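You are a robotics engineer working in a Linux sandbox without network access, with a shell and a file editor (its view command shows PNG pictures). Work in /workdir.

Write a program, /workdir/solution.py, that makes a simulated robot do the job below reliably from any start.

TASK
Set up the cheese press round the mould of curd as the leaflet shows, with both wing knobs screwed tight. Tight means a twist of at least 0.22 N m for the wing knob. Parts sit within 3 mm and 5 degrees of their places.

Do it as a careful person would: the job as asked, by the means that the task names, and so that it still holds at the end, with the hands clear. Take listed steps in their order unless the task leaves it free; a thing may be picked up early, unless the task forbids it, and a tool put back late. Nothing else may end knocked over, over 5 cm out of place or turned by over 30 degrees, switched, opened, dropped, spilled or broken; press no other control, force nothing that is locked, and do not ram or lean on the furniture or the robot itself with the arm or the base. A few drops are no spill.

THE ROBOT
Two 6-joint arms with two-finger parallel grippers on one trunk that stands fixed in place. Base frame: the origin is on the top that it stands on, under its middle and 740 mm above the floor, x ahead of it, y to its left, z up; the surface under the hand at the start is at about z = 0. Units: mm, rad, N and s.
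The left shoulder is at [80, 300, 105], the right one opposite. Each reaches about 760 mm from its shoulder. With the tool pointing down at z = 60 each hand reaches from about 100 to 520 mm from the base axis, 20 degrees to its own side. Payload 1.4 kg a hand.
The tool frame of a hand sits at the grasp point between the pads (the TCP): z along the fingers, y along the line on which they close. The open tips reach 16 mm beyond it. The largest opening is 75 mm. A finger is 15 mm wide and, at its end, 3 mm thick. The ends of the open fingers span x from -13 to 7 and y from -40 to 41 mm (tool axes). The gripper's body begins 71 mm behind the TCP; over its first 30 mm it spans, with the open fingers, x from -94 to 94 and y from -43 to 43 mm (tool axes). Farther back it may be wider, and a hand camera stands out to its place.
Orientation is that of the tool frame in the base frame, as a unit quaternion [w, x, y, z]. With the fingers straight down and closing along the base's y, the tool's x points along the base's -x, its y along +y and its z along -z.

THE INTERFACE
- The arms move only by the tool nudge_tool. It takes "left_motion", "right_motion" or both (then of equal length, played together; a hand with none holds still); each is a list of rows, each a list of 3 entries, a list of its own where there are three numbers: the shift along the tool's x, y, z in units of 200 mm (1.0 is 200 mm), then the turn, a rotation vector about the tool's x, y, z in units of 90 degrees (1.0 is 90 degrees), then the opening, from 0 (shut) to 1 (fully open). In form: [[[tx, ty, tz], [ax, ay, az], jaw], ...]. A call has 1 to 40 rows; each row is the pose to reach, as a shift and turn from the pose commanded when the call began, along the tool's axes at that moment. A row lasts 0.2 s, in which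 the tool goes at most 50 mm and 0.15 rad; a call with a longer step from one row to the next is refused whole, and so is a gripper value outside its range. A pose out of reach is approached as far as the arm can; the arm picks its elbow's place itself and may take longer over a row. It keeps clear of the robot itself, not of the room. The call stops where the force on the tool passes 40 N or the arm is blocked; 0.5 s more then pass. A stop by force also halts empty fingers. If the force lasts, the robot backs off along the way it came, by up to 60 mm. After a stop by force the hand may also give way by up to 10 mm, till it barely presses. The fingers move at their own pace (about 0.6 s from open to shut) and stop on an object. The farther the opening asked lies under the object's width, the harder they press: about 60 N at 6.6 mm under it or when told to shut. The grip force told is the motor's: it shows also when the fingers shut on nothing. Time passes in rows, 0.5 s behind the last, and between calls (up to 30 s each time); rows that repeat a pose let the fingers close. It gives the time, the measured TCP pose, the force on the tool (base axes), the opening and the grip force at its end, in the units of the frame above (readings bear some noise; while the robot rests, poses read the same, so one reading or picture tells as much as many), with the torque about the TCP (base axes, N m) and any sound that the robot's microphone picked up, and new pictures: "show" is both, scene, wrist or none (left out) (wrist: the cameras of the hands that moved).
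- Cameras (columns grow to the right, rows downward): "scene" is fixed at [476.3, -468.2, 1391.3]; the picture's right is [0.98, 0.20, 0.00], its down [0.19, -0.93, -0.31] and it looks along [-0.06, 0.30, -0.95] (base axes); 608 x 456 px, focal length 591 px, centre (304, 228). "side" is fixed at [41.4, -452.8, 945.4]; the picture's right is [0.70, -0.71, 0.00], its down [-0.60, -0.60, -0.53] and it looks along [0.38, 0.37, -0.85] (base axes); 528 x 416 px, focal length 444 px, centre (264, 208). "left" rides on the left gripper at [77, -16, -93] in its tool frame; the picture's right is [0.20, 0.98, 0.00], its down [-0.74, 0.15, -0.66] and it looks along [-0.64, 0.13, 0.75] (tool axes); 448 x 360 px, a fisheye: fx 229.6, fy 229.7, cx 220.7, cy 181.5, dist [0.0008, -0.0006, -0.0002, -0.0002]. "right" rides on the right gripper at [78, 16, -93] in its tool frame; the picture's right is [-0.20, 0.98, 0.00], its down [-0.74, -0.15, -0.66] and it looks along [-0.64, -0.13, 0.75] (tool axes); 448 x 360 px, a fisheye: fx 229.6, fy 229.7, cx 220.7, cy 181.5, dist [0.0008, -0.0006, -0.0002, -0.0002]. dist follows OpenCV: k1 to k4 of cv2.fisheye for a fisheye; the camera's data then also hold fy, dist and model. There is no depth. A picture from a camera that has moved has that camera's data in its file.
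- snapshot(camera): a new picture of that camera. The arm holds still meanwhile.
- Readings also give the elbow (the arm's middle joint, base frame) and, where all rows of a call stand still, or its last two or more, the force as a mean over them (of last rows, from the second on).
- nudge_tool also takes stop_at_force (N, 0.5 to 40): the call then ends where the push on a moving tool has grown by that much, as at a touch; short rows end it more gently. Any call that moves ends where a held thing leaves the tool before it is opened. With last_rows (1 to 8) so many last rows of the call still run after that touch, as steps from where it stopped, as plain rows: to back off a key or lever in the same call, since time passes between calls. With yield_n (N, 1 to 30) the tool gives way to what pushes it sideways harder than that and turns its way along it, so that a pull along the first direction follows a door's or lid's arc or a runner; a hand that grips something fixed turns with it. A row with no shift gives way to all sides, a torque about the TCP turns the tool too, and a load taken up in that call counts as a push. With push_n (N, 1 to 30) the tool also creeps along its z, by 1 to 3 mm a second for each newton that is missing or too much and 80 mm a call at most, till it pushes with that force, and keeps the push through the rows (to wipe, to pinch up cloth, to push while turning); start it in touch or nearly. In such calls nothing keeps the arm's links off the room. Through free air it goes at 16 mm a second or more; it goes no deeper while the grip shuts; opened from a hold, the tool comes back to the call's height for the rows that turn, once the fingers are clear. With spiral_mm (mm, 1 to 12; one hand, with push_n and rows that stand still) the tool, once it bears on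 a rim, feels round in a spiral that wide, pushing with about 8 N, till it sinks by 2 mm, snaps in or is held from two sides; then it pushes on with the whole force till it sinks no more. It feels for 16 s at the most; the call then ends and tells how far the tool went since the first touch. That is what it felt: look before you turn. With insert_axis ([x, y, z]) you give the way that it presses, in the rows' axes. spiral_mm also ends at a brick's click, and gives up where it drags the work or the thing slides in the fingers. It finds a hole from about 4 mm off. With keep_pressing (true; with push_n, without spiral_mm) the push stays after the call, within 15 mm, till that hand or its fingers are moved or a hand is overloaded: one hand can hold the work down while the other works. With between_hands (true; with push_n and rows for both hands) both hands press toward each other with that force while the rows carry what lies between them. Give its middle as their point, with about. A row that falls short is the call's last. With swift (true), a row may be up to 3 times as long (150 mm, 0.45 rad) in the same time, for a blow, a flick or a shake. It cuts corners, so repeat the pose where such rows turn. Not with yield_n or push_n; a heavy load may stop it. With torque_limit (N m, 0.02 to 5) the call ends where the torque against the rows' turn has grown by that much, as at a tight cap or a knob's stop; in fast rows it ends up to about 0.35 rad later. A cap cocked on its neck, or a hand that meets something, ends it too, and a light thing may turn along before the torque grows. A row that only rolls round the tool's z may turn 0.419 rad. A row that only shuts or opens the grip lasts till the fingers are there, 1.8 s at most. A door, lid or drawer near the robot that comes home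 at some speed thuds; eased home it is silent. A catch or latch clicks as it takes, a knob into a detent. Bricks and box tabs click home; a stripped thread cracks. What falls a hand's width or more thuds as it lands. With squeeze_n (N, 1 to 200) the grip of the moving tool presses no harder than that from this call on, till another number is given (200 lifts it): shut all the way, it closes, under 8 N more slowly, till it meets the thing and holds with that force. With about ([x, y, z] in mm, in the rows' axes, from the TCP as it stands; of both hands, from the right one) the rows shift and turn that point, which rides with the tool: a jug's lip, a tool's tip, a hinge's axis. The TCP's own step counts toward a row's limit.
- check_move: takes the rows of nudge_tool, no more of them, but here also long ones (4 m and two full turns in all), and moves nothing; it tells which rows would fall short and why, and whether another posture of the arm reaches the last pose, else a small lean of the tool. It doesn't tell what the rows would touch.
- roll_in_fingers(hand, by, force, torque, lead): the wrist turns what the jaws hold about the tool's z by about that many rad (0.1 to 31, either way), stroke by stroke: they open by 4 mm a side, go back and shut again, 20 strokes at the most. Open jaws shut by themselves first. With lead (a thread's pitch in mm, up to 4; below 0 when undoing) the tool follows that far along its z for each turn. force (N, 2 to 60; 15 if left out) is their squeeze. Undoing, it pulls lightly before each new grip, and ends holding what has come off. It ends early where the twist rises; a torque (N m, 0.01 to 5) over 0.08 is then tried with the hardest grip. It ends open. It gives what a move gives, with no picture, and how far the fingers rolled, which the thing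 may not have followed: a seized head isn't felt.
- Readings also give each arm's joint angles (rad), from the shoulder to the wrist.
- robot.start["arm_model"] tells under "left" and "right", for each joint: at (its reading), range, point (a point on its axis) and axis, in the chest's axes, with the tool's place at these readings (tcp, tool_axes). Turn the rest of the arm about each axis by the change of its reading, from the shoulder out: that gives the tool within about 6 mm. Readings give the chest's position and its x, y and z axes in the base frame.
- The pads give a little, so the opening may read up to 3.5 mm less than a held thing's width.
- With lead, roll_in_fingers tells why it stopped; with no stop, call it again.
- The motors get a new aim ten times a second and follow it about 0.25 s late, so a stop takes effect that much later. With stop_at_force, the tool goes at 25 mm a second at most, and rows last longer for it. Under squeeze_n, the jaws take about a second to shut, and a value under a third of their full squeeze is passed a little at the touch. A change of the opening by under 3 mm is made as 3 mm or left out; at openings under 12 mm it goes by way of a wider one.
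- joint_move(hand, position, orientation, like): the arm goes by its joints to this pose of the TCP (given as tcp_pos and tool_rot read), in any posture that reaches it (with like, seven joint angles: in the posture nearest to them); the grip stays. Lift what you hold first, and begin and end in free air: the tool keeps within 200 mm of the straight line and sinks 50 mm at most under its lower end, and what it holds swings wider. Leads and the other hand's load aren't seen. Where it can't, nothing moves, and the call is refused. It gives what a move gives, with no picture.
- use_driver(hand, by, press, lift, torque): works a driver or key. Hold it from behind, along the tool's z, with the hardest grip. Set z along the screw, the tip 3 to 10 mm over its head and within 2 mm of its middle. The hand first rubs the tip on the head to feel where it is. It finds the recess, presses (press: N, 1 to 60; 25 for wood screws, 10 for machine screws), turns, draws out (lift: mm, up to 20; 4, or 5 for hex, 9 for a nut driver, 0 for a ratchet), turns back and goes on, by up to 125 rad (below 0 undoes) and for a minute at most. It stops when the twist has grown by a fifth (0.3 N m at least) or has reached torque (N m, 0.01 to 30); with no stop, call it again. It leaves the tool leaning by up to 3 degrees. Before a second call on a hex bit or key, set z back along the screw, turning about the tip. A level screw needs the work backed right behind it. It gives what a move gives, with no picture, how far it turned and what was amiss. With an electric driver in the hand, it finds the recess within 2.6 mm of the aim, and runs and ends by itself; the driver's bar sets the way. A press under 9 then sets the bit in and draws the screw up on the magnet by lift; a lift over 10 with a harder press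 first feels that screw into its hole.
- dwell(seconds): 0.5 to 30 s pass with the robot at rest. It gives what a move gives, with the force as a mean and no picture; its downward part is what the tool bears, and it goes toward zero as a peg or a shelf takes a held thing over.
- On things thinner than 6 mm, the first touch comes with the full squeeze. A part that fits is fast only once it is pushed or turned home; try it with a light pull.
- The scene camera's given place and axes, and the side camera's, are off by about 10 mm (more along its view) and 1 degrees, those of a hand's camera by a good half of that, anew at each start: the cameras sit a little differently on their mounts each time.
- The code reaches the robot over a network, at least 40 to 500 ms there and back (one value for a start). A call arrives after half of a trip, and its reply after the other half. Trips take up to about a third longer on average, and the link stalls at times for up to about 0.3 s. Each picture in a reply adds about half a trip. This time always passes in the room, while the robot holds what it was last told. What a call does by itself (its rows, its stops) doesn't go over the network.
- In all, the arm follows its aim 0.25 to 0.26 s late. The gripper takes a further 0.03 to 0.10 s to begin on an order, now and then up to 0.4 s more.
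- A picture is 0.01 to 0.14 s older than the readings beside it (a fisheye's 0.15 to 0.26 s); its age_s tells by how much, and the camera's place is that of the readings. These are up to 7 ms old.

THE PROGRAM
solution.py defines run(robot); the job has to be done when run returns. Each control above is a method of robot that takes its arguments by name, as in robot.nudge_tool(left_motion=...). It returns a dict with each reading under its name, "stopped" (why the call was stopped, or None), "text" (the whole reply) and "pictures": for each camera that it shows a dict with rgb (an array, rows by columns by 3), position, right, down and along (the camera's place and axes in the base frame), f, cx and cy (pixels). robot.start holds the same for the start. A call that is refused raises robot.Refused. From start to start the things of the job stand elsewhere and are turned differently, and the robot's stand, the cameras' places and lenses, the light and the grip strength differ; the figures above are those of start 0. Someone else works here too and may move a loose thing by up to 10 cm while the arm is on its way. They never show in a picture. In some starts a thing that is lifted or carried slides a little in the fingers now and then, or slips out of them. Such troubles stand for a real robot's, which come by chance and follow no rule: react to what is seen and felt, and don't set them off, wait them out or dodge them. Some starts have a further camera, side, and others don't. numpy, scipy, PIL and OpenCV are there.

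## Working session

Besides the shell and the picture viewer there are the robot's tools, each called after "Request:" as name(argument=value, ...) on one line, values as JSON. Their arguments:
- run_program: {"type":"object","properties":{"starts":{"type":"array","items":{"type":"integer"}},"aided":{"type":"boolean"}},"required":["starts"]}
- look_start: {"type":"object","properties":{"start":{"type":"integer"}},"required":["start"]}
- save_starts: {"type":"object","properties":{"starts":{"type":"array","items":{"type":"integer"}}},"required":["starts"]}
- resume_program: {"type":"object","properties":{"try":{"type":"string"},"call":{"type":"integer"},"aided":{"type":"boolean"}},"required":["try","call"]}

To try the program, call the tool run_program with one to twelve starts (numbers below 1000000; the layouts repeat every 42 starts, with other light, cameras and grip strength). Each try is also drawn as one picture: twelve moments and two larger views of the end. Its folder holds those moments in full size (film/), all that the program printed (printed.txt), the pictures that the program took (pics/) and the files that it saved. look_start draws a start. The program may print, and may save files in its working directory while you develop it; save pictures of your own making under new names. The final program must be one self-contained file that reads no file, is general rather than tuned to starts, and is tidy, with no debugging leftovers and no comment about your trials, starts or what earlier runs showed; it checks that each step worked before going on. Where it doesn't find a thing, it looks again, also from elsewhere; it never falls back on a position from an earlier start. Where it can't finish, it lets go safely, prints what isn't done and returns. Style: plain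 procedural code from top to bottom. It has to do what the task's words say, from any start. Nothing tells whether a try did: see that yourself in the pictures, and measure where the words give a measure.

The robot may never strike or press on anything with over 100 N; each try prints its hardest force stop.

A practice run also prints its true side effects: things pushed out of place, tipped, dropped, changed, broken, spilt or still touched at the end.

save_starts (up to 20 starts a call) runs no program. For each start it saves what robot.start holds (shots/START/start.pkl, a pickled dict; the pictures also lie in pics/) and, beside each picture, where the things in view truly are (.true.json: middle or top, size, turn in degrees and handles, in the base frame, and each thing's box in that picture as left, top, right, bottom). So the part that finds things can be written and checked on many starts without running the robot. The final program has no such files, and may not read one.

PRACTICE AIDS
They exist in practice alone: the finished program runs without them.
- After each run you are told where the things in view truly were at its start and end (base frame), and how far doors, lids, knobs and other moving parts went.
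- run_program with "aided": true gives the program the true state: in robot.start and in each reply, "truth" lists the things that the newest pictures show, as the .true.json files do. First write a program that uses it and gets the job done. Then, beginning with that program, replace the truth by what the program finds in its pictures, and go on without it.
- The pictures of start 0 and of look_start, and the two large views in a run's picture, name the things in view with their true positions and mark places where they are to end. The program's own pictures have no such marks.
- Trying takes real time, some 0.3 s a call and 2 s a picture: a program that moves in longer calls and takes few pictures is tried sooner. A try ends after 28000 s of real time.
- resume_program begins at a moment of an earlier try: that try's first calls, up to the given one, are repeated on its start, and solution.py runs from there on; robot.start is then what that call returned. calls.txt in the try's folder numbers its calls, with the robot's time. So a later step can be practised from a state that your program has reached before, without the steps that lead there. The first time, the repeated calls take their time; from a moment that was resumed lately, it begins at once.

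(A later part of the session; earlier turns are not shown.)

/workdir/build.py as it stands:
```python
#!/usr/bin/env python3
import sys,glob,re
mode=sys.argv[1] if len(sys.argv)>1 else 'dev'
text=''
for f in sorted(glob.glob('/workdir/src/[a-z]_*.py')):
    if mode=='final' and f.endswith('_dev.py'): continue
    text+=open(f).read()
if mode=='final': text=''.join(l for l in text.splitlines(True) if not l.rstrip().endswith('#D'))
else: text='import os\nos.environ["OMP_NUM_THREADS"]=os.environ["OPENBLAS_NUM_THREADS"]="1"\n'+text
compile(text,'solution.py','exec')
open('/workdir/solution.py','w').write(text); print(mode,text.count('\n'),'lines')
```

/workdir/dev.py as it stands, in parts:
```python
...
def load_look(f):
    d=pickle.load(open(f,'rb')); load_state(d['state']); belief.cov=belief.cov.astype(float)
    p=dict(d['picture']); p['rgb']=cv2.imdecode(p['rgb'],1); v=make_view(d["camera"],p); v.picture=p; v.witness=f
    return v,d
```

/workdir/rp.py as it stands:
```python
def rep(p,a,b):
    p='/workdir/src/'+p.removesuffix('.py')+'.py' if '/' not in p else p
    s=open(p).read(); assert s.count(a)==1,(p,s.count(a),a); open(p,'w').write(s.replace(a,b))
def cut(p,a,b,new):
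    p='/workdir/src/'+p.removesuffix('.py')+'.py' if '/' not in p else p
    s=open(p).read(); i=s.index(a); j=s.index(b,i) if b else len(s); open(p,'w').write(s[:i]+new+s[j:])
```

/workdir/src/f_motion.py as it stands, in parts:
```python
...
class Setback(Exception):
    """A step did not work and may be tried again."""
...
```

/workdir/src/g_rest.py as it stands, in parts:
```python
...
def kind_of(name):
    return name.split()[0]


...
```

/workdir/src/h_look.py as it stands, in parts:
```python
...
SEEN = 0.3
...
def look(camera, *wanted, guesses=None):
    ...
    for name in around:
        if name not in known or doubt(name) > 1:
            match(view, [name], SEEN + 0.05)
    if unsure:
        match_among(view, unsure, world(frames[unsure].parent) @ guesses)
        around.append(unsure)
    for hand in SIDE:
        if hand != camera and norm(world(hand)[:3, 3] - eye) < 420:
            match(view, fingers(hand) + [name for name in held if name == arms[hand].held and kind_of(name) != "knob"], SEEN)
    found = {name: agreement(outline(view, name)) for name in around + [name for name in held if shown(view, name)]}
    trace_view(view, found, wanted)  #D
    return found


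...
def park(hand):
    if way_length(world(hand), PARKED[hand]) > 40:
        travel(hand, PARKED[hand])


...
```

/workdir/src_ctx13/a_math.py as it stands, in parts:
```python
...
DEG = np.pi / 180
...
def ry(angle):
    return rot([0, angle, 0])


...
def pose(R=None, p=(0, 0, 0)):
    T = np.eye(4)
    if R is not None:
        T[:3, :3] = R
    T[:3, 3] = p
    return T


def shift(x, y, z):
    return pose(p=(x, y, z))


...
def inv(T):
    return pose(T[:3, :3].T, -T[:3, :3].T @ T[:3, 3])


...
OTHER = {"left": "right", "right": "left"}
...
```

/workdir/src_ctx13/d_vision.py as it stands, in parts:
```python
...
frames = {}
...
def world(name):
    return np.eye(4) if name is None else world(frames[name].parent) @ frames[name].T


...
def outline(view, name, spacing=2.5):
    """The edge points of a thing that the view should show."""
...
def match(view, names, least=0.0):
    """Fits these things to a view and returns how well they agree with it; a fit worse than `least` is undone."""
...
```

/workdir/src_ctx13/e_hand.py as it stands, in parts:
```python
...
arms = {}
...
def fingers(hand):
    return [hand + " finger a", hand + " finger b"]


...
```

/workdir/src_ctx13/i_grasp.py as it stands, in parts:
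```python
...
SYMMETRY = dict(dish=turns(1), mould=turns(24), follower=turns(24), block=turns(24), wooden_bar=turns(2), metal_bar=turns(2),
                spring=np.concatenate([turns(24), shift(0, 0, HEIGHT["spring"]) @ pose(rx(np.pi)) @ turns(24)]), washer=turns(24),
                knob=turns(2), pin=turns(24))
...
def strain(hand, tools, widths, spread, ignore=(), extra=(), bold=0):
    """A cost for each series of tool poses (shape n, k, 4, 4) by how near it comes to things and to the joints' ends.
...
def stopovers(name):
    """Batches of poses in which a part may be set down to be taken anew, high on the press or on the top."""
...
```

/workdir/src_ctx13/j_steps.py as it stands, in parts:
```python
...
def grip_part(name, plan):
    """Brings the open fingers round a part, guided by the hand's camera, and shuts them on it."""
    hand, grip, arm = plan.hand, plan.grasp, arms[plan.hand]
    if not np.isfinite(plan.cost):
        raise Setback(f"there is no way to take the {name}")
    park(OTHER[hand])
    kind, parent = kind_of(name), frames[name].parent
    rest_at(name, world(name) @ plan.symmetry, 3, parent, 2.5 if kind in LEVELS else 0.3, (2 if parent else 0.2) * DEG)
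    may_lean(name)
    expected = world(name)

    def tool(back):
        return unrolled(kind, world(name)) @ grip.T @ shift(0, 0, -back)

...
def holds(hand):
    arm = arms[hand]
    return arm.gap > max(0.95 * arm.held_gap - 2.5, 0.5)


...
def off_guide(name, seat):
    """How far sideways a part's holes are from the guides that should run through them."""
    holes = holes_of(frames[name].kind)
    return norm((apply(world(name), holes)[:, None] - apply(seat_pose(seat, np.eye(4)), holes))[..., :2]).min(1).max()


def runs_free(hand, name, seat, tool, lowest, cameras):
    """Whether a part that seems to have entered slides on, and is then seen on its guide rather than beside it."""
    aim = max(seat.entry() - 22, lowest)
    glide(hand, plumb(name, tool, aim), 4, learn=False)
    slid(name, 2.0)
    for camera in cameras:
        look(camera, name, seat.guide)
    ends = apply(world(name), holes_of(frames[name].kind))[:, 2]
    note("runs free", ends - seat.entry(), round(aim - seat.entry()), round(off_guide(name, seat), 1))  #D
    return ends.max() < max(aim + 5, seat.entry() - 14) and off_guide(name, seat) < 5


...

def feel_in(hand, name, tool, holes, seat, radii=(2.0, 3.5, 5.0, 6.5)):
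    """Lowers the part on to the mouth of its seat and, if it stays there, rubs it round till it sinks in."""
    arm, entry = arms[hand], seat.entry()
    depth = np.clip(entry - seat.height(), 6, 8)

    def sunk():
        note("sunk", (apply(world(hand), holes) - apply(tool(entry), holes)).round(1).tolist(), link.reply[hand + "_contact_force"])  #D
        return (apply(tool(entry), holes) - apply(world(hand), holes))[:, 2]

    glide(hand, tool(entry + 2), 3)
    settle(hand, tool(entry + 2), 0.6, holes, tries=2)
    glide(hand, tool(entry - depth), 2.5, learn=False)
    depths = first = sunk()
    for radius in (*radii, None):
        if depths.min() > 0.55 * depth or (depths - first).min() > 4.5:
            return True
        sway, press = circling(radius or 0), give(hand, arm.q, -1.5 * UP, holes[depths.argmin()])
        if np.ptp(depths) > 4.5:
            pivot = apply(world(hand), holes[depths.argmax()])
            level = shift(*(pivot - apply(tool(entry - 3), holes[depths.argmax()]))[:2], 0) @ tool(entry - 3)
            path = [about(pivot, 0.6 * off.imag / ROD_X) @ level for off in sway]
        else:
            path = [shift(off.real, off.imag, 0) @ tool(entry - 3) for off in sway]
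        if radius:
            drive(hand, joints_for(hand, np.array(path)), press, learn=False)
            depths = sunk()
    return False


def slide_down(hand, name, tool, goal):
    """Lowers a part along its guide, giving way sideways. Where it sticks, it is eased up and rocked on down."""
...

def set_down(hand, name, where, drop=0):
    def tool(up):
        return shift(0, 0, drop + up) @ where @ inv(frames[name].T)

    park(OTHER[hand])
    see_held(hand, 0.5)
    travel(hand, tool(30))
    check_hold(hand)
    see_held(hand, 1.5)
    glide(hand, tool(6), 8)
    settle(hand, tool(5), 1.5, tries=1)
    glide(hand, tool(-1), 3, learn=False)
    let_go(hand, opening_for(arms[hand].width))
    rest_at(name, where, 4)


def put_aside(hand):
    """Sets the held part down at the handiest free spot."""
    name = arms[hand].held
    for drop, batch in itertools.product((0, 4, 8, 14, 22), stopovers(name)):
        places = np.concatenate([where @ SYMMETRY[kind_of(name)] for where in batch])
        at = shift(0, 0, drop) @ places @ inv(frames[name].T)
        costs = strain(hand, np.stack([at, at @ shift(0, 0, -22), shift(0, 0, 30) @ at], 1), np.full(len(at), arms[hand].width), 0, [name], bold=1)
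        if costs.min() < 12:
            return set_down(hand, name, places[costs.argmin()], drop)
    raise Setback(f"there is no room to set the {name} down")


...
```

```bash
cd /workdir && python3 - <<'E'
from rp import *
rep('h_look','''            match(view, fingers(hand) + [name for name in held if name == arms[hand].held and kind_of(name) != "knob"], SEEN)
''','''            part = arms[hand].held
            plain = part and kind_of(part) != "knob" and len(outline(view, part).points) > 35
            match(view, fingers(hand) + ([part] if plain else []), SEEN)
''')
rep('j_steps','radii=(2.0, 3.5, 5.0, 6.5)','radii=(2.0, 3.5, 5.0, 6.5, 8.0)')
rep('j_steps','aim = max(seat.entry() - 22, lowest)','aim = min(max(seat.entry() - 22, lowest), world(name)[2, 3])')
rep('j_steps','and off_guide(name, seat) < 5\n','and off_guide(name, seat) < (5 if name.endswith("bar") else 7.5)\n')
rep('j_steps','''    arm = arms[hand]
    if slide_down(hand, name, tool, seat.height() + drop + 2):''','''    arm, drop = arms[hand], min(drop, max(world(name)[2, 3] - seat.height(), seat.drops[0]))
    if slide_down(hand, name, tool, seat.height() + drop + 2):''')
cut('j_steps','def set_down(','    park(OTHER','''def set_down(hand, name, where, drop=0, tip=0):
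    """Sets the held part down at a pose, or lets it fall there from a little higher, with the hand tipped forward."""
    def tool(up):
        return shift(0, 0, drop + up) @ where @ inv(frames[name].T) @ pose(ry(tip))

''')
cut('j_steps','''    for drop, batch in itertools.product((0, 4, 8, 14, 22)''','''    raise Setback(f"there is no room''','''    ways = [(0, 0), (4, 0), (8, 0), (8, 15), (11, 30), (14, 45), (14, 0), (22, 0)]
    for (drop, tip), batch in itertools.product(ways, stopovers(name)):
        places = np.concatenate([where @ SYMMETRY[kind_of(name)] for where in batch])
        at = shift(0, 0, drop) @ places @ inv(frames[name].T) @ pose(ry(tip * DEG))
        costs = strain(hand, np.stack([at, at @ shift(0, 0, -22), shift(0, 0, 30) @ at], 1), np.full(len(at), arms[hand].width), 0, [name], bold=1)
        if costs.min() < 12 and not (tip and kind_of(name) not in ("washer", "spring", "knob", "pin")):
            return set_down(hand, name, places[costs.argmin()], drop, tip * DEG)
''')
E
cat > t66.py <<'E'
from dev import *
v,d=load_look(glob.glob('runs/053_start117/dbg/161_*.pkl')[0])
def set_down(*a): print(a[:2],a[2][:3,3],a[3:])
import dev; dev.set_down=set_down
put_aside('right')
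E
./py t66.py; grep -n "def set_down" -A22 src/j_steps.py | head -40; cat summ.py | head -40
```

```text
('right', 'washer 1') [245.   0.   0.] (8, 0.2617993877991494)
395:def set_down(hand, name, where, drop=0, tip=0):
396-    """Sets the held part down at a pose, or lets it fall there from a little higher, with the hand tipped forward."""
397-    def tool(up):
398-        return shift(0, 0, drop + up) @ where @ inv(frames[name].T) @ pose(ry(tip))
399-
400-    park(OTHER[hand])
401-    see_held(hand, 0.5)
402-    travel(hand, tool(30))
403-    check_hold(hand)
404-    see_held(hand, 1.5)
405-    glide(hand, tool(6), 8)
406-    settle(hand, tool(5), 1.5, tries=1)
407-    glide(hand, tool(-1), 3, learn=False)
408-    let_go(hand, opening_for(arms[hand].width))
409-    rest_at(name, where, 4)
410-
411-
412-def put_aside(hand):
413-    """Sets the held part down at the handiest free spot."""
414-    name = arms[hand].held
415-    ways = [(0, 0), (4, 0), (8, 0), (8, 15), (11, 30), (14, 45), (14, 0), (22, 0)]
416-    for (drop, tip), batch in itertools.product(ways, stopovers(name)):
417-        places = np.concatenate([where @ SYMMETRY[kind_of(name)] for where in batch])
import sys,glob,re
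for run in sorted(glob.glob(f'/workdir/runs/{sys.argv[1]}*'),key=lambda r:int(r.split('start')[-1])):
    out=[];cur=None
    for l in open(run+'/log.txt',errors='replace'):
        m=re.match(r'\[(\d+) (\d+)s\]\s+(.*)',l)
        if not m: continue
        c,t,x=int(m[1]),int(m[2]),m[3]
        if x.startswith('====='):
            if cur: out.append((cur,c,t))
            n=x[6:].split(' checkpoint')[0].replace('fit ','').replace('wooden_bar','W').replace('metal_bar','M').replace('spring ','s').replace('washer ','w').replace('knob ','k').replace('tighten ','T').replace('follower','fol').replace('set_base base','base').replace('turn ','t')
            cur=dict(n=n,c=c,t=t,g=0,r=0,e=0,d=0,b=0,prev='')
        elif cur:
            if x.startswith('closed'): cur['g']+=1
            if x.startswith('sunk'):
                if cur['prev']!='sunk': cur['e']+=1
                else: cur['r']+=1
            if x.startswith('down') and float(x.split()[1])>7: cur['d']+=1
            if x.startswith('SETBACK'): cur['b']+=1
            if not x.startswith(('LAG','rose')): cur['prev']=x.split()[0]
    if cur: out.append((cur,c,t))
    print(run.split('/')[-1][4:],' '.join(f"{k['n']}:{c-k['c']}"+''.join(f"{a}{k[a]}" for a,lim in (('g',1),('e',1),('r',1),('d',0),('b',0)) if k[a]>lim) for k,c,t in out if c>k['c']))
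```

```bash
cd /workdir && ./build.py dev
```

```text
dev 3053 lines
```

Request:
run_program(starts=[90,117,107,126,127,130,133,141,143,147,158,162], aided=true)

```text
start 90: the program ran to its end; ended at 572 s after 269 calls; force stops 0; side effects: none; picture: runs/054_start90/film.png
truly, at the start (base frame, mm): cheese press base middle [511.0, 157.0, 112.0], turned -176.0 degrees; whey dish middle [181.0, 481.0, 11.0], turned -41.0 degrees; curd mould middle [256.0, -65.0, 36.0], turned -5.0 degrees; follower disc middle [31.0, -147.0, 23.0], turned 6.0 degrees; pusher block middle [376.0, -275.0, 13.0], turned 70.0 degrees; wooden pressing bar middle [153.0, -55.0, 10.0], turned 84.0 degrees; gauge pin middle [484.0, 303.0, 53.0], turned -78.0 degrees; press spring middle [384.0, 519.0, 19.0], turned 84.0 degrees; press spring middle [206.0, 359.0, 19.0], turned -101.0 degrees; metal cross bar middle [254.0, 153.0, 19.0], turned -82.0 degrees; nylon washer middle [397.0, 437.0, 23.0], turned -78.0 degrees; nylon washer middle [408.0, 388.0, 23.0], turned -78.0 degrees; wing knob middle [396.0, -167.0, 10.0], turned -3.0 degrees; wing knob middle [264.0, -208.0, 10.0], turned -13.0 degrees; peg board middle [441.0, 370.0, 18.0], turned -78.0 degrees; leaflet middle [575.0, -197.0, 133.0], turned -99.0 degrees
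truly, at the end (base frame, mm): cheese press base middle [474.0, 150.0, 112.0], turned -155.0 degrees; whey dish middle [476.0, 143.0, 41.0], turned 26.0 degrees; curd mould middle [472.0, 150.0, 70.0], turned 35.0 degrees; follower disc middle [-18.0, -172.0, 23.0], turned 8.0 degrees; pusher block middle [376.0, -275.0, 13.0], turned 70.0 degrees; wooden pressing bar middle [153.0, -55.0, 10.0], turned 84.0 degrees; gauge pin middle [484.0, 303.0, 53.0], turned -76.0 degrees; press spring middle [384.0, 519.0, 19.0], turned 84.0 degrees; press spring middle [206.0, 359.0, 19.0], turned -101.0 degrees; metal cross bar middle [254.0, 153.0, 19.0], turned -82.0 degrees; nylon washer middle [397.0, 437.0, 23.0], turned -78.0 degrees; nylon washer middle [408.0, 388.0, 23.0], turned -78.0 degrees; wing knob middle [396.0, -167.0, 10.0], turned -3.0 degrees; wing knob middle [264.0, -208.0, 10.0], turned -13.0 degrees; peg board middle [441.0, 370.0, 18.0], turned -78.0 degrees
fit follower: the right arm fell short
fit follower: the right arm fell short
fit follower: the left arm fell short
fit follower: the left arm fell short
fit follower: the follower isn't where it was
fit follower: the follower isn't where it was
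fit follower: the left arm fell short
fit follower: the follower isn't where it was
fit follower: the follower isn't where it was
fit follower: the follower isn't where it was
Not done: fit follower, fit block, fit wooden_bar, fit spring 1, fit spring 2, fit metal_bar, fit washer 1, fit washer 2, fit knob 1, fit knob 2, <lambda> knob 2, <lambda> knob 1, fit pin

start 117: the program ran to its end; ended at 1061 s after 618 calls; force stops 0; side effects: none; picture: runs/054_start117/film.png
truly, at the start (base frame, mm): cheese press base middle [511.0, -229.0, 112.0], turned 180.0 degrees; whey dish middle [211.0, 11.0, 11.0], turned -72.0 degrees; curd mould middle [272.0, -636.0, 36.0], turned -82.0 degrees; follower disc middle [418.0, -485.0, 23.0], turned 65.0 degrees; pusher block middle [78.0, -477.0, 13.0], turned 25.0 degrees; wooden pressing bar middle [215.0, -244.0, 24.0], turned -72.0 degrees; gauge pin middle [478.0, -65.0, 53.0], turned -90.0 degrees; press spring middle [648.0, 41.0, 19.0], turned 31.0 degrees; press spring middle [317.0, 120.0, 19.0], turned 53.0 degrees; metal cross bar middle [278.0, -223.0, 19.0], turned -72.0 degrees; nylon washer middle [422.0, 85.0, 23.0], turned -90.0 degrees; nylon washer middle [422.0, 35.0, 23.0], turned -90.0 degrees; wing knob middle [247.0, -419.0, 10.0], turned 149.0 degrees; wing knob middle [245.0, -495.0, 10.0], turned -137.0 degrees; bar rest middle [247.0, -233.0, 7.0], turned -72.0 degrees; peg board middle [450.0, 10.0, 18.0], turned -90.0 degrees
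truly, at the end (base frame, mm): cheese press base middle [476.0, -239.0, 112.0], turned -161.0 degrees; whey dish middle [473.0, -232.0, 41.0], turned -161.0 degrees; curd mould middle [475.0, -239.0, 70.0], turned -36.0 degrees; follower disc middle [475.0, -239.0, 101.0], turned 97.0 degrees; pusher block middle [475.0, -239.0, 128.0], turned 145.0 degrees; wooden pressing bar middle [477.0, -239.0, 150.0], turned 20.0 degrees; gauge pin middle [478.0, -239.0, 203.0], turned -117.0 degrees; press spring middle [566.0, -208.0, 179.0], turned -61.0 degrees; press spring middle [387.0, -271.0, 179.0], turned -4.0 degrees; metal cross bar middle [477.0, -238.0, 203.0], turned 19.0 degrees; nylon washer middle [387.0, -270.0, 210.0], turned -115.0 degrees; nylon washer middle [566.0, -208.0, 210.0], turned -132.0 degrees; wing knob middle [566.0, -208.0, 232.0], turned 39.0 degrees; wing knob middle [387.0, -271.0, 232.0], turned 45.0 degrees; plum cordial bottle middle [260.0, 790.0, 83.0], turned 0.0 degrees; bar rest middle [247.0, -233.0, 7.0], turned -72.0 degrees
The press is set up.

start 107: the program ran to its end; ended at 1599 s after 885 calls; force stops 0; side effects: none; picture: runs/054_start107/film.png
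truly, at the start (base frame, mm): cheese press base middle [435.0, 155.0, 112.0], turned -95.0 degrees; whey dish middle [222.0, 499.0, 11.0], turned 37.0 degrees; curd mould middle [326.0, -87.0, 36.0], turned 94.0 degrees; follower disc middle [473.0, -128.0, 23.0], turned 121.0 degrees; pusher block middle [107.0, -80.0, 13.0], turned 59.0 degrees; wooden pressing bar middle [210.0, 191.0, 24.0], turned 72.0 degrees; gauge pin middle [469.0, 347.0, 53.0], turned -91.0 degrees; press spring middle [349.0, 317.0, 19.0], turned 19.0 degrees; press spring middle [626.0, 324.0, 19.0], turned -176.0 degrees; metal cross bar middle [272.0, 212.0, 19.0], turned -103.0 degrees; nylon washer middle [415.0, 497.0, 23.0], turned -91.0 degrees; nylon washer middle [414.0, 447.0, 23.0], turned -91.0 degrees; wing knob middle [513.0, -223.0, 10.0], turned -154.0 degrees; wing knob middle [173.0, -237.0, 10.0], turned 34.0 degrees; bar rest middle [239.0, 219.0, 7.0], turned -103.0 degrees; peg board middle [442.0, 422.0, 18.0], turned -91.0 degrees
truly, at the end (base frame, mm): cheese press base middle [434.0, 156.0, 112.0], turned -95.0 degrees; whey dish middle [425.0, 156.0, 41.0], turned -95.0 degrees; curd mould middle [434.0, 155.0, 70.0], turned 121.0 degrees; follower disc middle [434.0, 154.0, 101.0], turned 145.0 degrees; pusher block middle [434.0, 155.0, 128.0], turned 147.0 degrees; wooden pressing bar middle [434.0, 155.0, 150.0], turned 85.0 degrees; gauge pin middle [436.0, 155.0, 203.0], turned -111.0 degrees; press spring middle [427.0, 60.0, 179.0], turned 30.0 degrees; press spring middle [443.0, 250.0, 179.0], turned -153.0 degrees; metal cross bar middle [435.0, 155.0, 203.0], turned -95.0 degrees; nylon washer middle [426.0, 60.0, 210.0], turned 168.0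 degrees; nylon washer middle [443.0, 250.0, 210.0], turned -167.0 degrees; wing knob middle [426.0, 61.0, 232.0], turned 97.0 degrees; wing knob middle [442.0, 250.0, 232.0], turned 118.0 degrees; peg board middle [443.0, 422.0, 18.0], turned -91.0 degrees; bar rest middle [239.0, 219.0, 7.0], turned -103.0 degrees
fit knob 1: stopped in row 5 (left hand): the held thing left the tool; the commanded pose is now the measured one
fit knob 1: the knob 1 has moved
fit knob 1: the knob 1 can't be put in as it is held
fit knob 1: the knob 1 has moved
fit knob 1: the knob 1 doesn't go in
fit knob 1: the knob 1 can't be put in as it is held
fit knob 1: the right arm can't reach that far
The press is set up.

start 126: the program ran to its end; ended at 1090 s after 614 calls; force stops 0; side effects: none; picture: runs/054_start126/film.png
truly, at the start (base frame, mm): cheese press base middle [564.0, 102.0, 112.0], turned -7.0 degrees; whey dish middle [233.0, 284.0, 11.0], turned 85.0 degrees; curd mould middle [305.0, -216.0, 36.0], turned -74.0 degrees; follower disc middle [420.0, -175.0, 23.0], turned -90.0 degrees; pusher block middle [483.0, -45.0, 13.0], turned 150.0 degrees; wooden pressing bar middle [153.0, -46.0, 10.0], turned -73.0 degrees; gauge pin middle [450.0, 258.0, 53.0], turned -82.0 degrees; press spring middle [570.0, 246.0, 19.0], turned -157.0 degrees; press spring middle [323.0, 464.0, 19.0], turned 0.0 degrees; metal cross bar middle [298.0, 50.0, 19.0], turned -90.0 degrees; nylon washer middle [374.0, 399.0, 23.0], turned -82.0 degrees; nylon washer middle [381.0, 349.0, 23.0], turned -82.0 degrees; wing knob middle [238.0, -358.0, 10.0], turned 123.0 degrees; wing knob middle [391.0, -51.0, 10.0], turned 167.0 degrees; peg board middle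 [412.0, 329.0, 18.0], turned -82.0 degrees; leaflet middle [662.0, -279.0, 133.0], turned -86.0 degrees
truly, at the end (base frame, mm): cheese press base middle [529.0, 83.0, 112.0], turned -26.0 degrees; whey dish middle [525.0, 75.0, 41.0], turned -28.0 degrees; curd mould middle [528.0, 83.0, 70.0], turned -10.0 degrees; follower disc middle [529.0, 83.0, 101.0], turned -41.0 degrees; pusher block middle [529.0, 83.0, 128.0], turned 153.0 degrees; wooden pressing bar middle [529.0, 83.0, 150.0], turned -27.0 degrees; gauge pin middle [530.0, 82.0, 203.0], turned -122.0 degrees; press spring middle [445.0, 125.0, 179.0], turned -152.0 degrees; press spring middle [615.0, 40.0, 179.0], turned -101.0 degrees; metal cross bar middle [529.0, 82.0, 203.0], turned -26.0 degrees; nylon washer middle [444.0, 125.0, 210.0], turned -153.0 degrees; nylon washer middle [615.0, 40.0, 210.0], turned -155.0 degrees; wing knob middle [444.0, 125.0, 232.0], turned 99.0 degrees; wing knob middle [614.0, 41.0, 232.0], turned 123.0 degrees; peg board middle [413.0, 328.0, 18.0], turned -82.0 degrees
The press is set up.

start 127: the program ran to its end; ended at 1206 s after 618 calls; force stops 0; side effects: none; picture: runs/054_start127/film.png
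truly, at the start (base frame, mm): cheese press base middle [439.0, 155.0, 112.0], turned -79.0 degrees; whey dish middle [182.0, 472.0, 11.0], turned -174.0 degrees; curd mould middle [297.0, -74.0, 36.0], turned 173.0 degrees; follower disc middle [432.0, -120.0, 23.0], turned -71.0 degrees; pusher block middle [401.0, -226.0, 13.0], turned 113.0 degrees; wooden pressing bar middle [145.0, 129.0, 10.0], turned 91.0 degrees; gauge pin middle [478.0, 335.0, 53.0], turned -90.0 degrees; press spring middle [479.0, 596.0, 19.0], turned 38.0 degrees; press spring middle [349.0, 419.0, 19.0], turned 107.0 degrees; metal cross bar middle [266.0, 135.0, 19.0], turned -98.0 degrees; nylon washer middle [422.0, 485.0, 23.0], turned -90.0 degrees; nylon washer middle [422.0, 435.0, 23.0], turned -90.0 degrees; wing knob middle [163.0, -69.0, 10.0], turned -114.0 degrees; wing knob middle [271.0, -200.0, 10.0], turned 179.0 degrees; leaflet middle [626.0, -243.0, 133.0], turned -91.0 degrees; peg board middle [450.0, 410.0, 18.0], turned -90.0 degrees
truly, at the end (base frame, mm): cheese press base middle [437.0, 156.0, 112.0], turned -79.0 degrees; whey dish middle [429.0, 154.0, 41.0], turned -78.0 degrees; curd mould middle [437.0, 156.0, 70.0], turned -144.0 degrees; follower disc middle [438.0, 156.0, 101.0], turned -73.0 degrees; pusher block middle [438.0, 156.0, 128.0], turned 154.0 degrees; wooden pressing bar middle [437.0, 155.0, 150.0], turned 101.0 degrees; gauge pin middle [437.0, 155.0, 203.0], turned -93.0 degrees; press spring middle [455.0, 63.0, 179.0], turned -11.0 degrees; press spring middle [419.0, 249.0, 179.0], turned 118.0 degrees; metal cross bar middle [437.0, 155.0, 203.0], turned -79.0 degrees; nylon washer middle [456.0, 63.0, 210.0], turned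 -13.0 degrees; nylon washer middle [418.0, 249.0, 210.0], turned -119.0 degrees; wing knob middle [456.0, 63.0, 232.0], turned 93.0 degrees; wing knob middle [418.0, 249.0, 232.0], turned 108.0 degrees; peg board middle [450.0, 409.0, 18.0], turned -89.0 degrees
fit follower: the follower isn't where it was
fit washer 2: stopped in row 5 (left hand): the held thing left the tool; the commanded pose is now the measured one
fit washer 2: stopped in row 8 (left hand): the held thing left the tool; the commanded pose is now the measured one
The press is set up.

start 130: the program ran to its end; ended at 979 s after 600 calls; force stops 0; side effects: none; picture: runs/054_start130/film.png
truly, at the start (base frame, mm): cheese press base middle [549.0, 174.0, 112.0], turned 176.0 degrees; whey dish middle [269.0, 391.0, 11.0], turned -16.0 degrees; curd mould middle [108.0, -139.0, 36.0], turned 45.0 degrees; follower disc middle [377.0, -104.0, 23.0], turned 28.0 degrees; pusher block middle [441.0, 33.0, 13.0], turned 0.0 degrees; wooden pressing bar middle [248.0, 87.0, 24.0], turned -83.0 degrees; gauge pin middle [456.0, 354.0, 53.0], turned -90.0 degrees; press spring middle [395.0, 363.0, 29.0], turned -23.0 degrees; press spring middle [520.0, 436.0, 19.0], turned 107.0 degrees; metal cross bar middle [313.0, 94.0, 19.0], turned -83.0 degrees; nylon washer middle [399.0, 503.0, 23.0], turned -90.0 degrees; nylon washer middle [399.0, 453.0, 23.0], turned -90.0 degrees; wing knob middle [127.0, 30.0, 10.0], turned 57.0 degrees; wing knob middle [403.0, -303.0, 10.0], turned 147.0 degrees; leaflet middle [638.0, -222.0, 133.0], turned -84.0 degrees; peg board middle [427.0, 429.0, 18.0], turned -90.0 degrees
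truly, at the end (base frame, mm): cheese press base middle [518.0, 164.0, 112.0], turned 160.0 degrees; whey dish middle [515.0, 156.0, 41.0], turned -20.0 degrees; curd mould middle [517.0, 163.0, 70.0], turned 146.0 degrees; follower disc middle [518.0, 163.0, 101.0], turned 70.0 degrees; pusher block middle [518.0, 163.0, 128.0], turned 26.0 degrees; wooden pressing bar middle [518.0, 164.0, 150.0], turned -21.0 degrees; gauge pin middle [516.0, 164.0, 203.0], turned -65.0 degrees; press spring middle [429.0, 197.0, 179.0], turned -12.0 degrees; press spring middle [607.0, 130.0, 179.0], turned 59.0 degrees; metal cross bar middle [517.0, 164.0, 203.0], turned -21.0 degrees; nylon washer middle [429.0, 197.0, 210.0], turned -135.0 degrees; nylon washer middle [607.0, 130.0, 210.0], turned -80.0 degrees; wing knob middle [607.0, 130.0, 232.0], turned 90.0 degrees; wing knob middle [429.0, 197.0, 232.0], turned 117.0 degrees; peg board middle [427.0, 429.0, 18.0], turned -89.0 degrees
The press is set up.

start 133: the program ran to its end; ended at 1699 s after 740 calls; force stops 3, the hardest at 54 N; side effects: cp yoke is still touched; picture: runs/054_start133/film.png
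truly, at the start (base frame, mm): cheese press base middle [389.0, 159.0, 112.0], turned -90.0 degrees; whey dish middle [236.0, 450.0, 11.0], turned 2.0 degrees; curd mould middle [181.0, -102.0, 36.0], turned -99.0 degrees; follower disc middle [408.0, -95.0, 23.0], turned 109.0 degrees; pusher block middle [325.0, -228.0, 13.0], turned 4.0 degrees; wooden pressing bar middle [162.0, 149.0, 24.0], turned 95.0 degrees; gauge pin middle [437.0, 328.0, 53.0], turned -93.0 degrees; press spring middle [512.0, 202.0, 19.0], turned 103.0 degrees; press spring middle [519.0, 425.0, 19.0], turned -52.0 degrees; metal cross bar middle [241.0, 133.0, 19.0], turned -90.0 degrees; nylon washer middle [389.0, 481.0, 23.0], turned -93.0 degrees; nylon washer middle [387.0, 431.0, 23.0], turned -93.0 degrees; wing knob middle [94.0, -124.0, 10.0], turned 85.0 degrees; wing knob middle [126.0, -216.0, 10.0], turned -85.0 degrees; peg board middle [413.0, 404.0, 18.0], turned -93.0 degrees; leaflet middle [598.0, -156.0, 133.0], turned -93.0 degrees
truly, at the end (base frame, mm): cheese press base middle [158.0, -131.0, 54.0], turned -32.0 degrees; whey dish middle [191.0, -71.0, 62.0], turned -20.0 degrees; curd mould middle [180.0, -102.0, 54.0], turned -32.0 degrees; follower disc middle [166.0, -128.0, 41.0], turned 148.0 degrees; pusher block middle [153.0, -151.0, 31.0], turned -162.0 degrees; wooden pressing bar middle [133.0, -172.0, 42.0], turned 144.0 degrees; gauge pin middle [437.0, 328.0, 53.0], turned -93.0 degrees; press spring middle [41.0, -140.0, 37.0], turned 136.0 degrees; press spring middle [243.0, -204.0, 10.0], turned -37.0 degrees; metal cross bar middle [115.0, -202.0, 23.0], turned -25.0 degrees; nylon washer middle [555.0, 131.0, 3.0], turned -152.0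 degrees; wing knob middle [94.0, -124.0, 10.0], turned 85.0 degrees; wing knob middle [17.0, -180.0, 26.0], turned 114.0 degrees; peg board middle [413.0, 404.0, 18.0], turned -93.0 degrees; bar rest middle [243.0, 161.0, 7.0], turned -137.0 degrees
fit washer 1: stopped in row 6 (left hand): the force on the tool passed its limit at 40 N (the readings are from after the stop); the commanded pose is now the measured one
fit knob 1: stopped in row 10 (right hand): the held thing left the tool; the commanded pose is now the measured one
fit knob 1: the knob 1 has moved
fit knob 1: stopped in row 5 (right hand): the arm was blocked; the commanded pose is now the measured one
fit knob 1: stopped in row 37 (right hand): the arm was blocked; the commanded pose is now the measured one
fit knob 1: stopped in row 15 (right hand): the force on the tool passed its limit at 46 N (the readings are from after the stop); the commanded pose is now the measured one
fit knob 1: stopped in row 13 (right hand): the force on the tool passed its limit at 54 N (the readings are from after the stop); the commanded pose is now the measured one
fit knob 1: the knob 1 isn't seen in its seat
fit knob 1: the knob 1 isn't seen in its seat
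fit knob 1: the knob 1 isn't seen in its seat

start 141: the program ran to its end; ended at 1013 s after 652 calls; force stops 0; side effects: none; picture: runs/054_start141/film.png
truly, at the start (base frame, mm): cheese press base middle [438.0, 144.0, 112.0], turned -84.0 degrees; whey dish middle [203.0, 437.0, 11.0], turned -45.0 degrees; curd mould middle [287.0, -102.0, 36.0], turned 49.0 degrees; follower disc middle [350.0, -280.0, 23.0], turned 89.0 degrees; pusher block middle [476.0, -131.0, 13.0], turned 98.0 degrees; wooden pressing bar middle [204.0, 183.0, 24.0], turned 65.0 degrees; gauge pin middle [530.0, 342.0, 53.0], turned -80.0 degrees; press spring middle [329.0, 447.0, 19.0], turned -84.0 degrees; press spring middle [531.0, 541.0, 10.0], turned -22.0 degrees; metal cross bar middle [276.0, 157.0, 19.0], turned -102.0 degrees; nylon washer middle [448.0, 480.0, 23.0], turned -80.0 degrees; nylon washer middle [457.0, 430.0, 23.0], turned -80.0 degrees; wing knob middle [160.0, -172.0, 10.0], turned -163.0 degrees; wing knob middle [403.0, -52.0, 10.0], turned 44.0 degrees; bar rest middle [244.0, 164.0, 7.0], turned -102.0 degrees; peg board middle [489.0, 411.0, 18.0], turned -80.0 degrees
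truly, at the end (base frame, mm): cheese press base middle [434.0, 146.0, 112.0], turned -85.0 degrees; whey dish middle [426.0, 145.0, 41.0], turned -85.0 degrees; curd mould middle [432.0, 146.0, 70.0], turned 85.0 degrees; follower disc middle [433.0, 146.0, 101.0], turned 138.0 degrees; pusher block middle [433.0, 145.0, 128.0], turned 104.0 degrees; wooden pressing bar middle [433.0, 146.0, 150.0], turned 95.0 degrees; gauge pin middle [434.0, 146.0, 203.0], turned -103.0 degrees; press spring middle [424.0, 240.0, 179.0], turned -78.0 degrees; press spring middle [442.0, 51.0, 179.0], turned 102.0 degrees; metal cross bar middle [433.0, 146.0, 203.0], turned -85.0 degrees; nylon washer middle [424.0, 240.0, 210.0], turned -120.0 degrees; nylon washer middle [443.0, 51.0, 210.0], turned -108.0 degrees; wing knob middle [425.0, 240.0, 232.0], turned 105.0 degrees; wing knob middle [443.0, 51.0, 232.0], turned 105.0 degrees; peg board middle [490.0, 412.0, 18.0], turned -80.0 degrees; bar rest middle [244.0, 164.0, 7.0], turned -102.0 degrees
fit follower: the fingers didn't close on the follower
The press is set up.

start 143: the program ran to its end; ended at 1069 s after 574 calls; force stops 0; side effects: none; picture: runs/054_start143/film.png
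truly, at the start (base frame, mm): cheese press base middle [496.0, 94.0, 112.0], turned 178.0 degrees; whey dish middle [310.0, 407.0, 11.0], turned -172.0 degrees; curd mould middle [289.0, -175.0, 36.0], turned 85.0 degrees; follower disc middle [435.0, -119.0, 23.0], turned -167.0 degrees; pusher block middle [452.0, -316.0, 13.0], turned -80.0 degrees; wooden pressing bar middle [146.0, 40.0, 10.0], turned -83.0 degrees; gauge pin middle [572.0, 277.0, 53.0], turned -69.0 degrees; press spring middle [466.0, 243.0, 10.0], turned 110.0 degrees; press spring middle [400.0, 231.0, 19.0], turned -138.0 degrees; metal cross bar middle [297.0, 115.0, 19.0], turned -103.0 degrees; nylon washer middle [465.0, 396.0, 23.0], turned -69.0 degrees; nylon washer middle [483.0, 349.0, 23.0], turned -69.0 degrees; wing knob middle [257.0, -295.0, 10.0], turned -76.0 degrees; wing knob middle [124.0, -121.0, 10.0], turned -144.0 degrees; peg board middle [519.0, 336.0, 18.0], turned -69.0 degrees; bar rest middle [265.0, 123.0, 7.0], turned -103.0 degrees
truly, at the end (base frame, mm): cheese press base middle [465.0, 70.0, 112.0], turned -163.0 degrees; whey dish middle [463.0, 77.0, 41.0], turned -163.0 degrees; curd mould middle [464.0, 71.0, 70.0], turned 132.0 degrees; follower disc middle [465.0, 70.0, 101.0], turned -153.0 degrees; pusher block middle [466.0, 70.0, 128.0], turned -34.0 degrees; wooden pressing bar middle [466.0, 70.0, 150.0], turned 18.0 degrees; gauge pin middle [467.0, 69.0, 203.0], turned -97.0 degrees; press spring middle [375.0, 42.0, 179.0], turned -20.0 degrees; press spring middle [556.0, 98.0, 179.0], turned -105.0 degrees; metal cross bar middle [466.0, 69.0, 203.0], turned 17.0 degrees; nylon washer middle [556.0, 97.0, 210.0], turned -139.0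 degrees; nylon washer middle [375.0, 41.0, 210.0], turned -126.0 degrees; wing knob middle [375.0, 41.0, 232.0], turned 99.0 degrees; wing knob middle [556.0, 98.0, 232.0], turned 146.0 degrees
The press is set up.

start 147: the program ran to its end; ended at 954 s after 618 calls; force stops 0; side effects: none; picture: runs/054_start147/film.png
truly, at the start (base frame, mm): cheese press base middle [420.0, 250.0, 112.0], turned -90.0 degrees; whey dish middle [166.0, 528.0, 11.0], turned -149.0 degrees; curd mould middle [200.0, -42.0, 36.0], turned 47.0 degrees; follower disc middle [282.0, -219.0, 23.0], turned -8.0 degrees; pusher block middle [323.0, -67.0, 13.0], turned 174.0 degrees; wooden pressing bar middle [214.0, 295.0, 24.0], turned 109.0 degrees; gauge pin middle [497.0, 465.0, 53.0], turned -106.0 degrees; press spring middle [548.0, 251.0, 19.0], turned -53.0 degrees; press spring middle [599.0, 318.0, 19.0], turned 139.0 degrees; metal cross bar middle [277.0, 298.0, 19.0], turned -75.0 degrees; nylon washer middle [485.0, 624.0, 23.0], turned -106.0 degrees; nylon washer middle [471.0, 576.0, 23.0], turned -106.0 degrees; wing knob middle [414.0, -72.0, 10.0], turned 82.0 degrees; wing knob middle [322.0, 71.0, 10.0], turned -176.0 degrees; bar rest middle [245.0, 290.0, 7.0], turned -75.0 degrees; leaflet middle [627.0, -69.0, 133.0], turned -92.0 degrees
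truly, at the end (base frame, mm): cheese press base middle [420.0, 250.0, 112.0], turned -90.0 degrees; whey dish middle [413.0, 251.0, 41.0], turned -90.0 degrees; curd mould middle [419.0, 251.0, 70.0], turned 62.0 degrees; follower disc middle [420.0, 251.0, 101.0], turned 52.0 degrees; pusher block middle [421.0, 251.0, 128.0], turned -140.0 degrees; wooden pressing bar middle [421.0, 251.0, 150.0], turned 90.0 degrees; gauge pin middle [422.0, 251.0, 203.0], turned -122.0 degrees; press spring middle [421.0, 345.0, 179.0], turned -98.0 degrees; press spring middle [420.0, 156.0, 179.0], turned 80.0 degrees; metal cross bar middle [421.0, 251.0, 203.0], turned -90.0 degrees; nylon washer middle [421.0, 155.0, 210.0], turned -152.0 degrees; nylon washer middle [421.0, 345.0, 210.0], turned -122.0 degrees; wing knob middle [420.0, 155.0, 232.0], turned 112.0 degrees; wing knob middle [420.0, 345.0, 232.0], turned 71.0 degrees; bar rest middle [245.0, 290.0, 7.0], turned -75.0 degrees; peg board middle [490.0, 545.0, 18.0], turned -106.0 degrees
fit dish: the dish doesn't sit well
The press is set up.

start 158: the program ran to its end; ended at 1006 s after 583 calls; force stops 0; side effects: none; picture: runs/054_start158/film.png
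truly, at the start (base frame, mm): cheese press base middle [426.0, 153.0, 112.0], turned -84.0 degrees; whey dish middle [277.0, 490.0, 11.0], turned -24.0 degrees; curd mould middle [146.0, -168.0, 36.0], turned 143.0 degrees; follower disc middle [443.0, -59.0, 23.0], turned 66.0 degrees; pusher block middle [190.0, -42.0, 13.0], turned -7.0 degrees; wooden pressing bar middle [153.0, 194.0, 16.0], turned -97.0 degrees; gauge pin middle [529.0, 379.0, 53.0], turned -86.0 degrees; press spring middle [623.0, 254.0, 19.0], turned 80.0 degrees; press spring middle [588.0, 130.0, 19.0], turned -25.0 degrees; metal cross bar middle [267.0, 169.0, 19.0], turned -85.0 degrees; nylon washer middle [462.0, 525.0, 23.0], turned -86.0 degrees; nylon washer middle [465.0, 475.0, 23.0], turned -86.0 degrees; wing knob middle [479.0, -269.0, 10.0], turned 135.0 degrees; wing knob middle [361.0, -208.0, 10.0], turned 73.0 degrees; bar rest middle [234.0, 166.0, 7.0], turned -85.0 degrees; peg board middle [495.0, 452.0, 18.0], turned -86.0 degrees
truly, at the end (base frame, mm): cheese press base middle [425.0, 153.0, 112.0], turned -84.0 degrees; whey dish middle [416.0, 152.0, 41.0], turned -83.0 degrees; curd mould middle [423.0, 154.0, 70.0], turned -163.0 degrees; follower disc middle [424.0, 153.0, 101.0], turned 73.0 degrees; pusher block middle [425.0, 153.0, 128.0], turned 45.0 degrees; wooden pressing bar middle [425.0, 152.0, 150.0], turned 96.0 degrees; gauge pin middle [426.0, 152.0, 203.0], turned -125.0 degrees; press spring middle [415.0, 247.0, 179.0], turned 104.0 degrees; press spring middle [435.0, 59.0, 179.0], turned 12.0 degrees; metal cross bar middle [425.0, 153.0, 203.0], turned -84.0 degrees; nylon washer middle [435.0, 58.0, 210.0], turned -169.0 degrees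; nylon washer middle [415.0, 247.0, 210.0], turned -123.0 degrees; wing knob middle [415.0, 247.0, 232.0], turned 78.0 degrees; wing knob middle [436.0, 58.0, 232.0], turned 106.0 degrees; peg board middle [495.0, 452.0, 18.0], turned -86.0 degrees; bar rest middle [234.0, 166.0, 7.0], turned -85.0 degrees
fit knob 1: the knob 1 isn't where it was
fit knob 1: the knob 1 has moved
The press is set up.

start 162: the program ran to its end; ended at 936 s after 549 calls; force stops 0; side effects: none; picture: runs/054_start162/film.png
truly, at the start (base frame, mm): cheese press base middle [482.0, 71.0, 112.0], turned -155.0 degrees; whey dish middle [222.0, 275.0, 11.0], turned 4.0 degrees; curd mould middle [318.0, -152.0, 36.0], turned -178.0 degrees; follower disc middle [406.0, -284.0, 23.0], turned -102.0 degrees; pusher block middle [167.0, -168.0, 13.0], turned 162.0 degrees; wooden pressing bar middle [217.0, 53.0, 24.0], turned -103.0 degrees; gauge pin middle [472.0, 236.0, 53.0], turned -94.0 degrees; press spring middle [334.0, 375.0, 19.0], turned -168.0 degrees; press spring middle [354.0, 417.0, 19.0], turned 176.0 degrees; metal cross bar middle [282.0, 38.0, 19.0], turned -103.0 degrees; nylon washer middle [426.0, 389.0, 23.0], turned -94.0 degrees; nylon washer middle [423.0, 340.0, 23.0], turned -94.0 degrees; wing knob middle [430.0, -150.0, 10.0], turned -67.0 degrees; wing knob middle [251.0, -267.0, 10.0], turned -163.0 degrees; peg board middle [449.0, 313.0, 18.0], turned -94.0 degrees; leaflet middle [607.0, -292.0, 133.0], turned -91.0 degrees
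truly, at the end (base frame, mm): cheese press base middle [482.0, 71.0, 112.0], turned -155.0 degrees; whey dish middle [486.0, 62.0, 41.0], turned 25.0 degrees; curd mould middle [481.0, 70.0, 70.0], turned -155.0 degrees; follower disc middle [482.0, 70.0, 101.0], turned -77.0 degrees; pusher block middle [481.0, 69.0, 128.0], turned -143.0 degrees; wooden pressing bar middle [482.0, 71.0, 150.0], turned -155.0 degrees; gauge pin middle [480.0, 70.0, 203.0], turned -85.0 degrees; press spring middle [568.0, 110.0, 179.0], turned 92.0 degrees; press spring middle [396.0, 31.0, 179.0], turned 169.0 degrees; metal cross bar middle [480.0, 71.0, 203.0], turned -155.0 degrees; nylon washer middle [395.0, 31.0, 210.0], turned -100.0 degrees; nylon washer middle [567.0, 111.0, 210.0], turned -88.0 degrees; wing knob middle [396.0, 31.0, 232.0], turned 88.0 degrees; wing knob middle [568.0, 111.0, 232.0], turned 152.0 degrees; peg board middle [450.0, 312.0, 18.0], turned -93.0 degrees
The press is set up.
```

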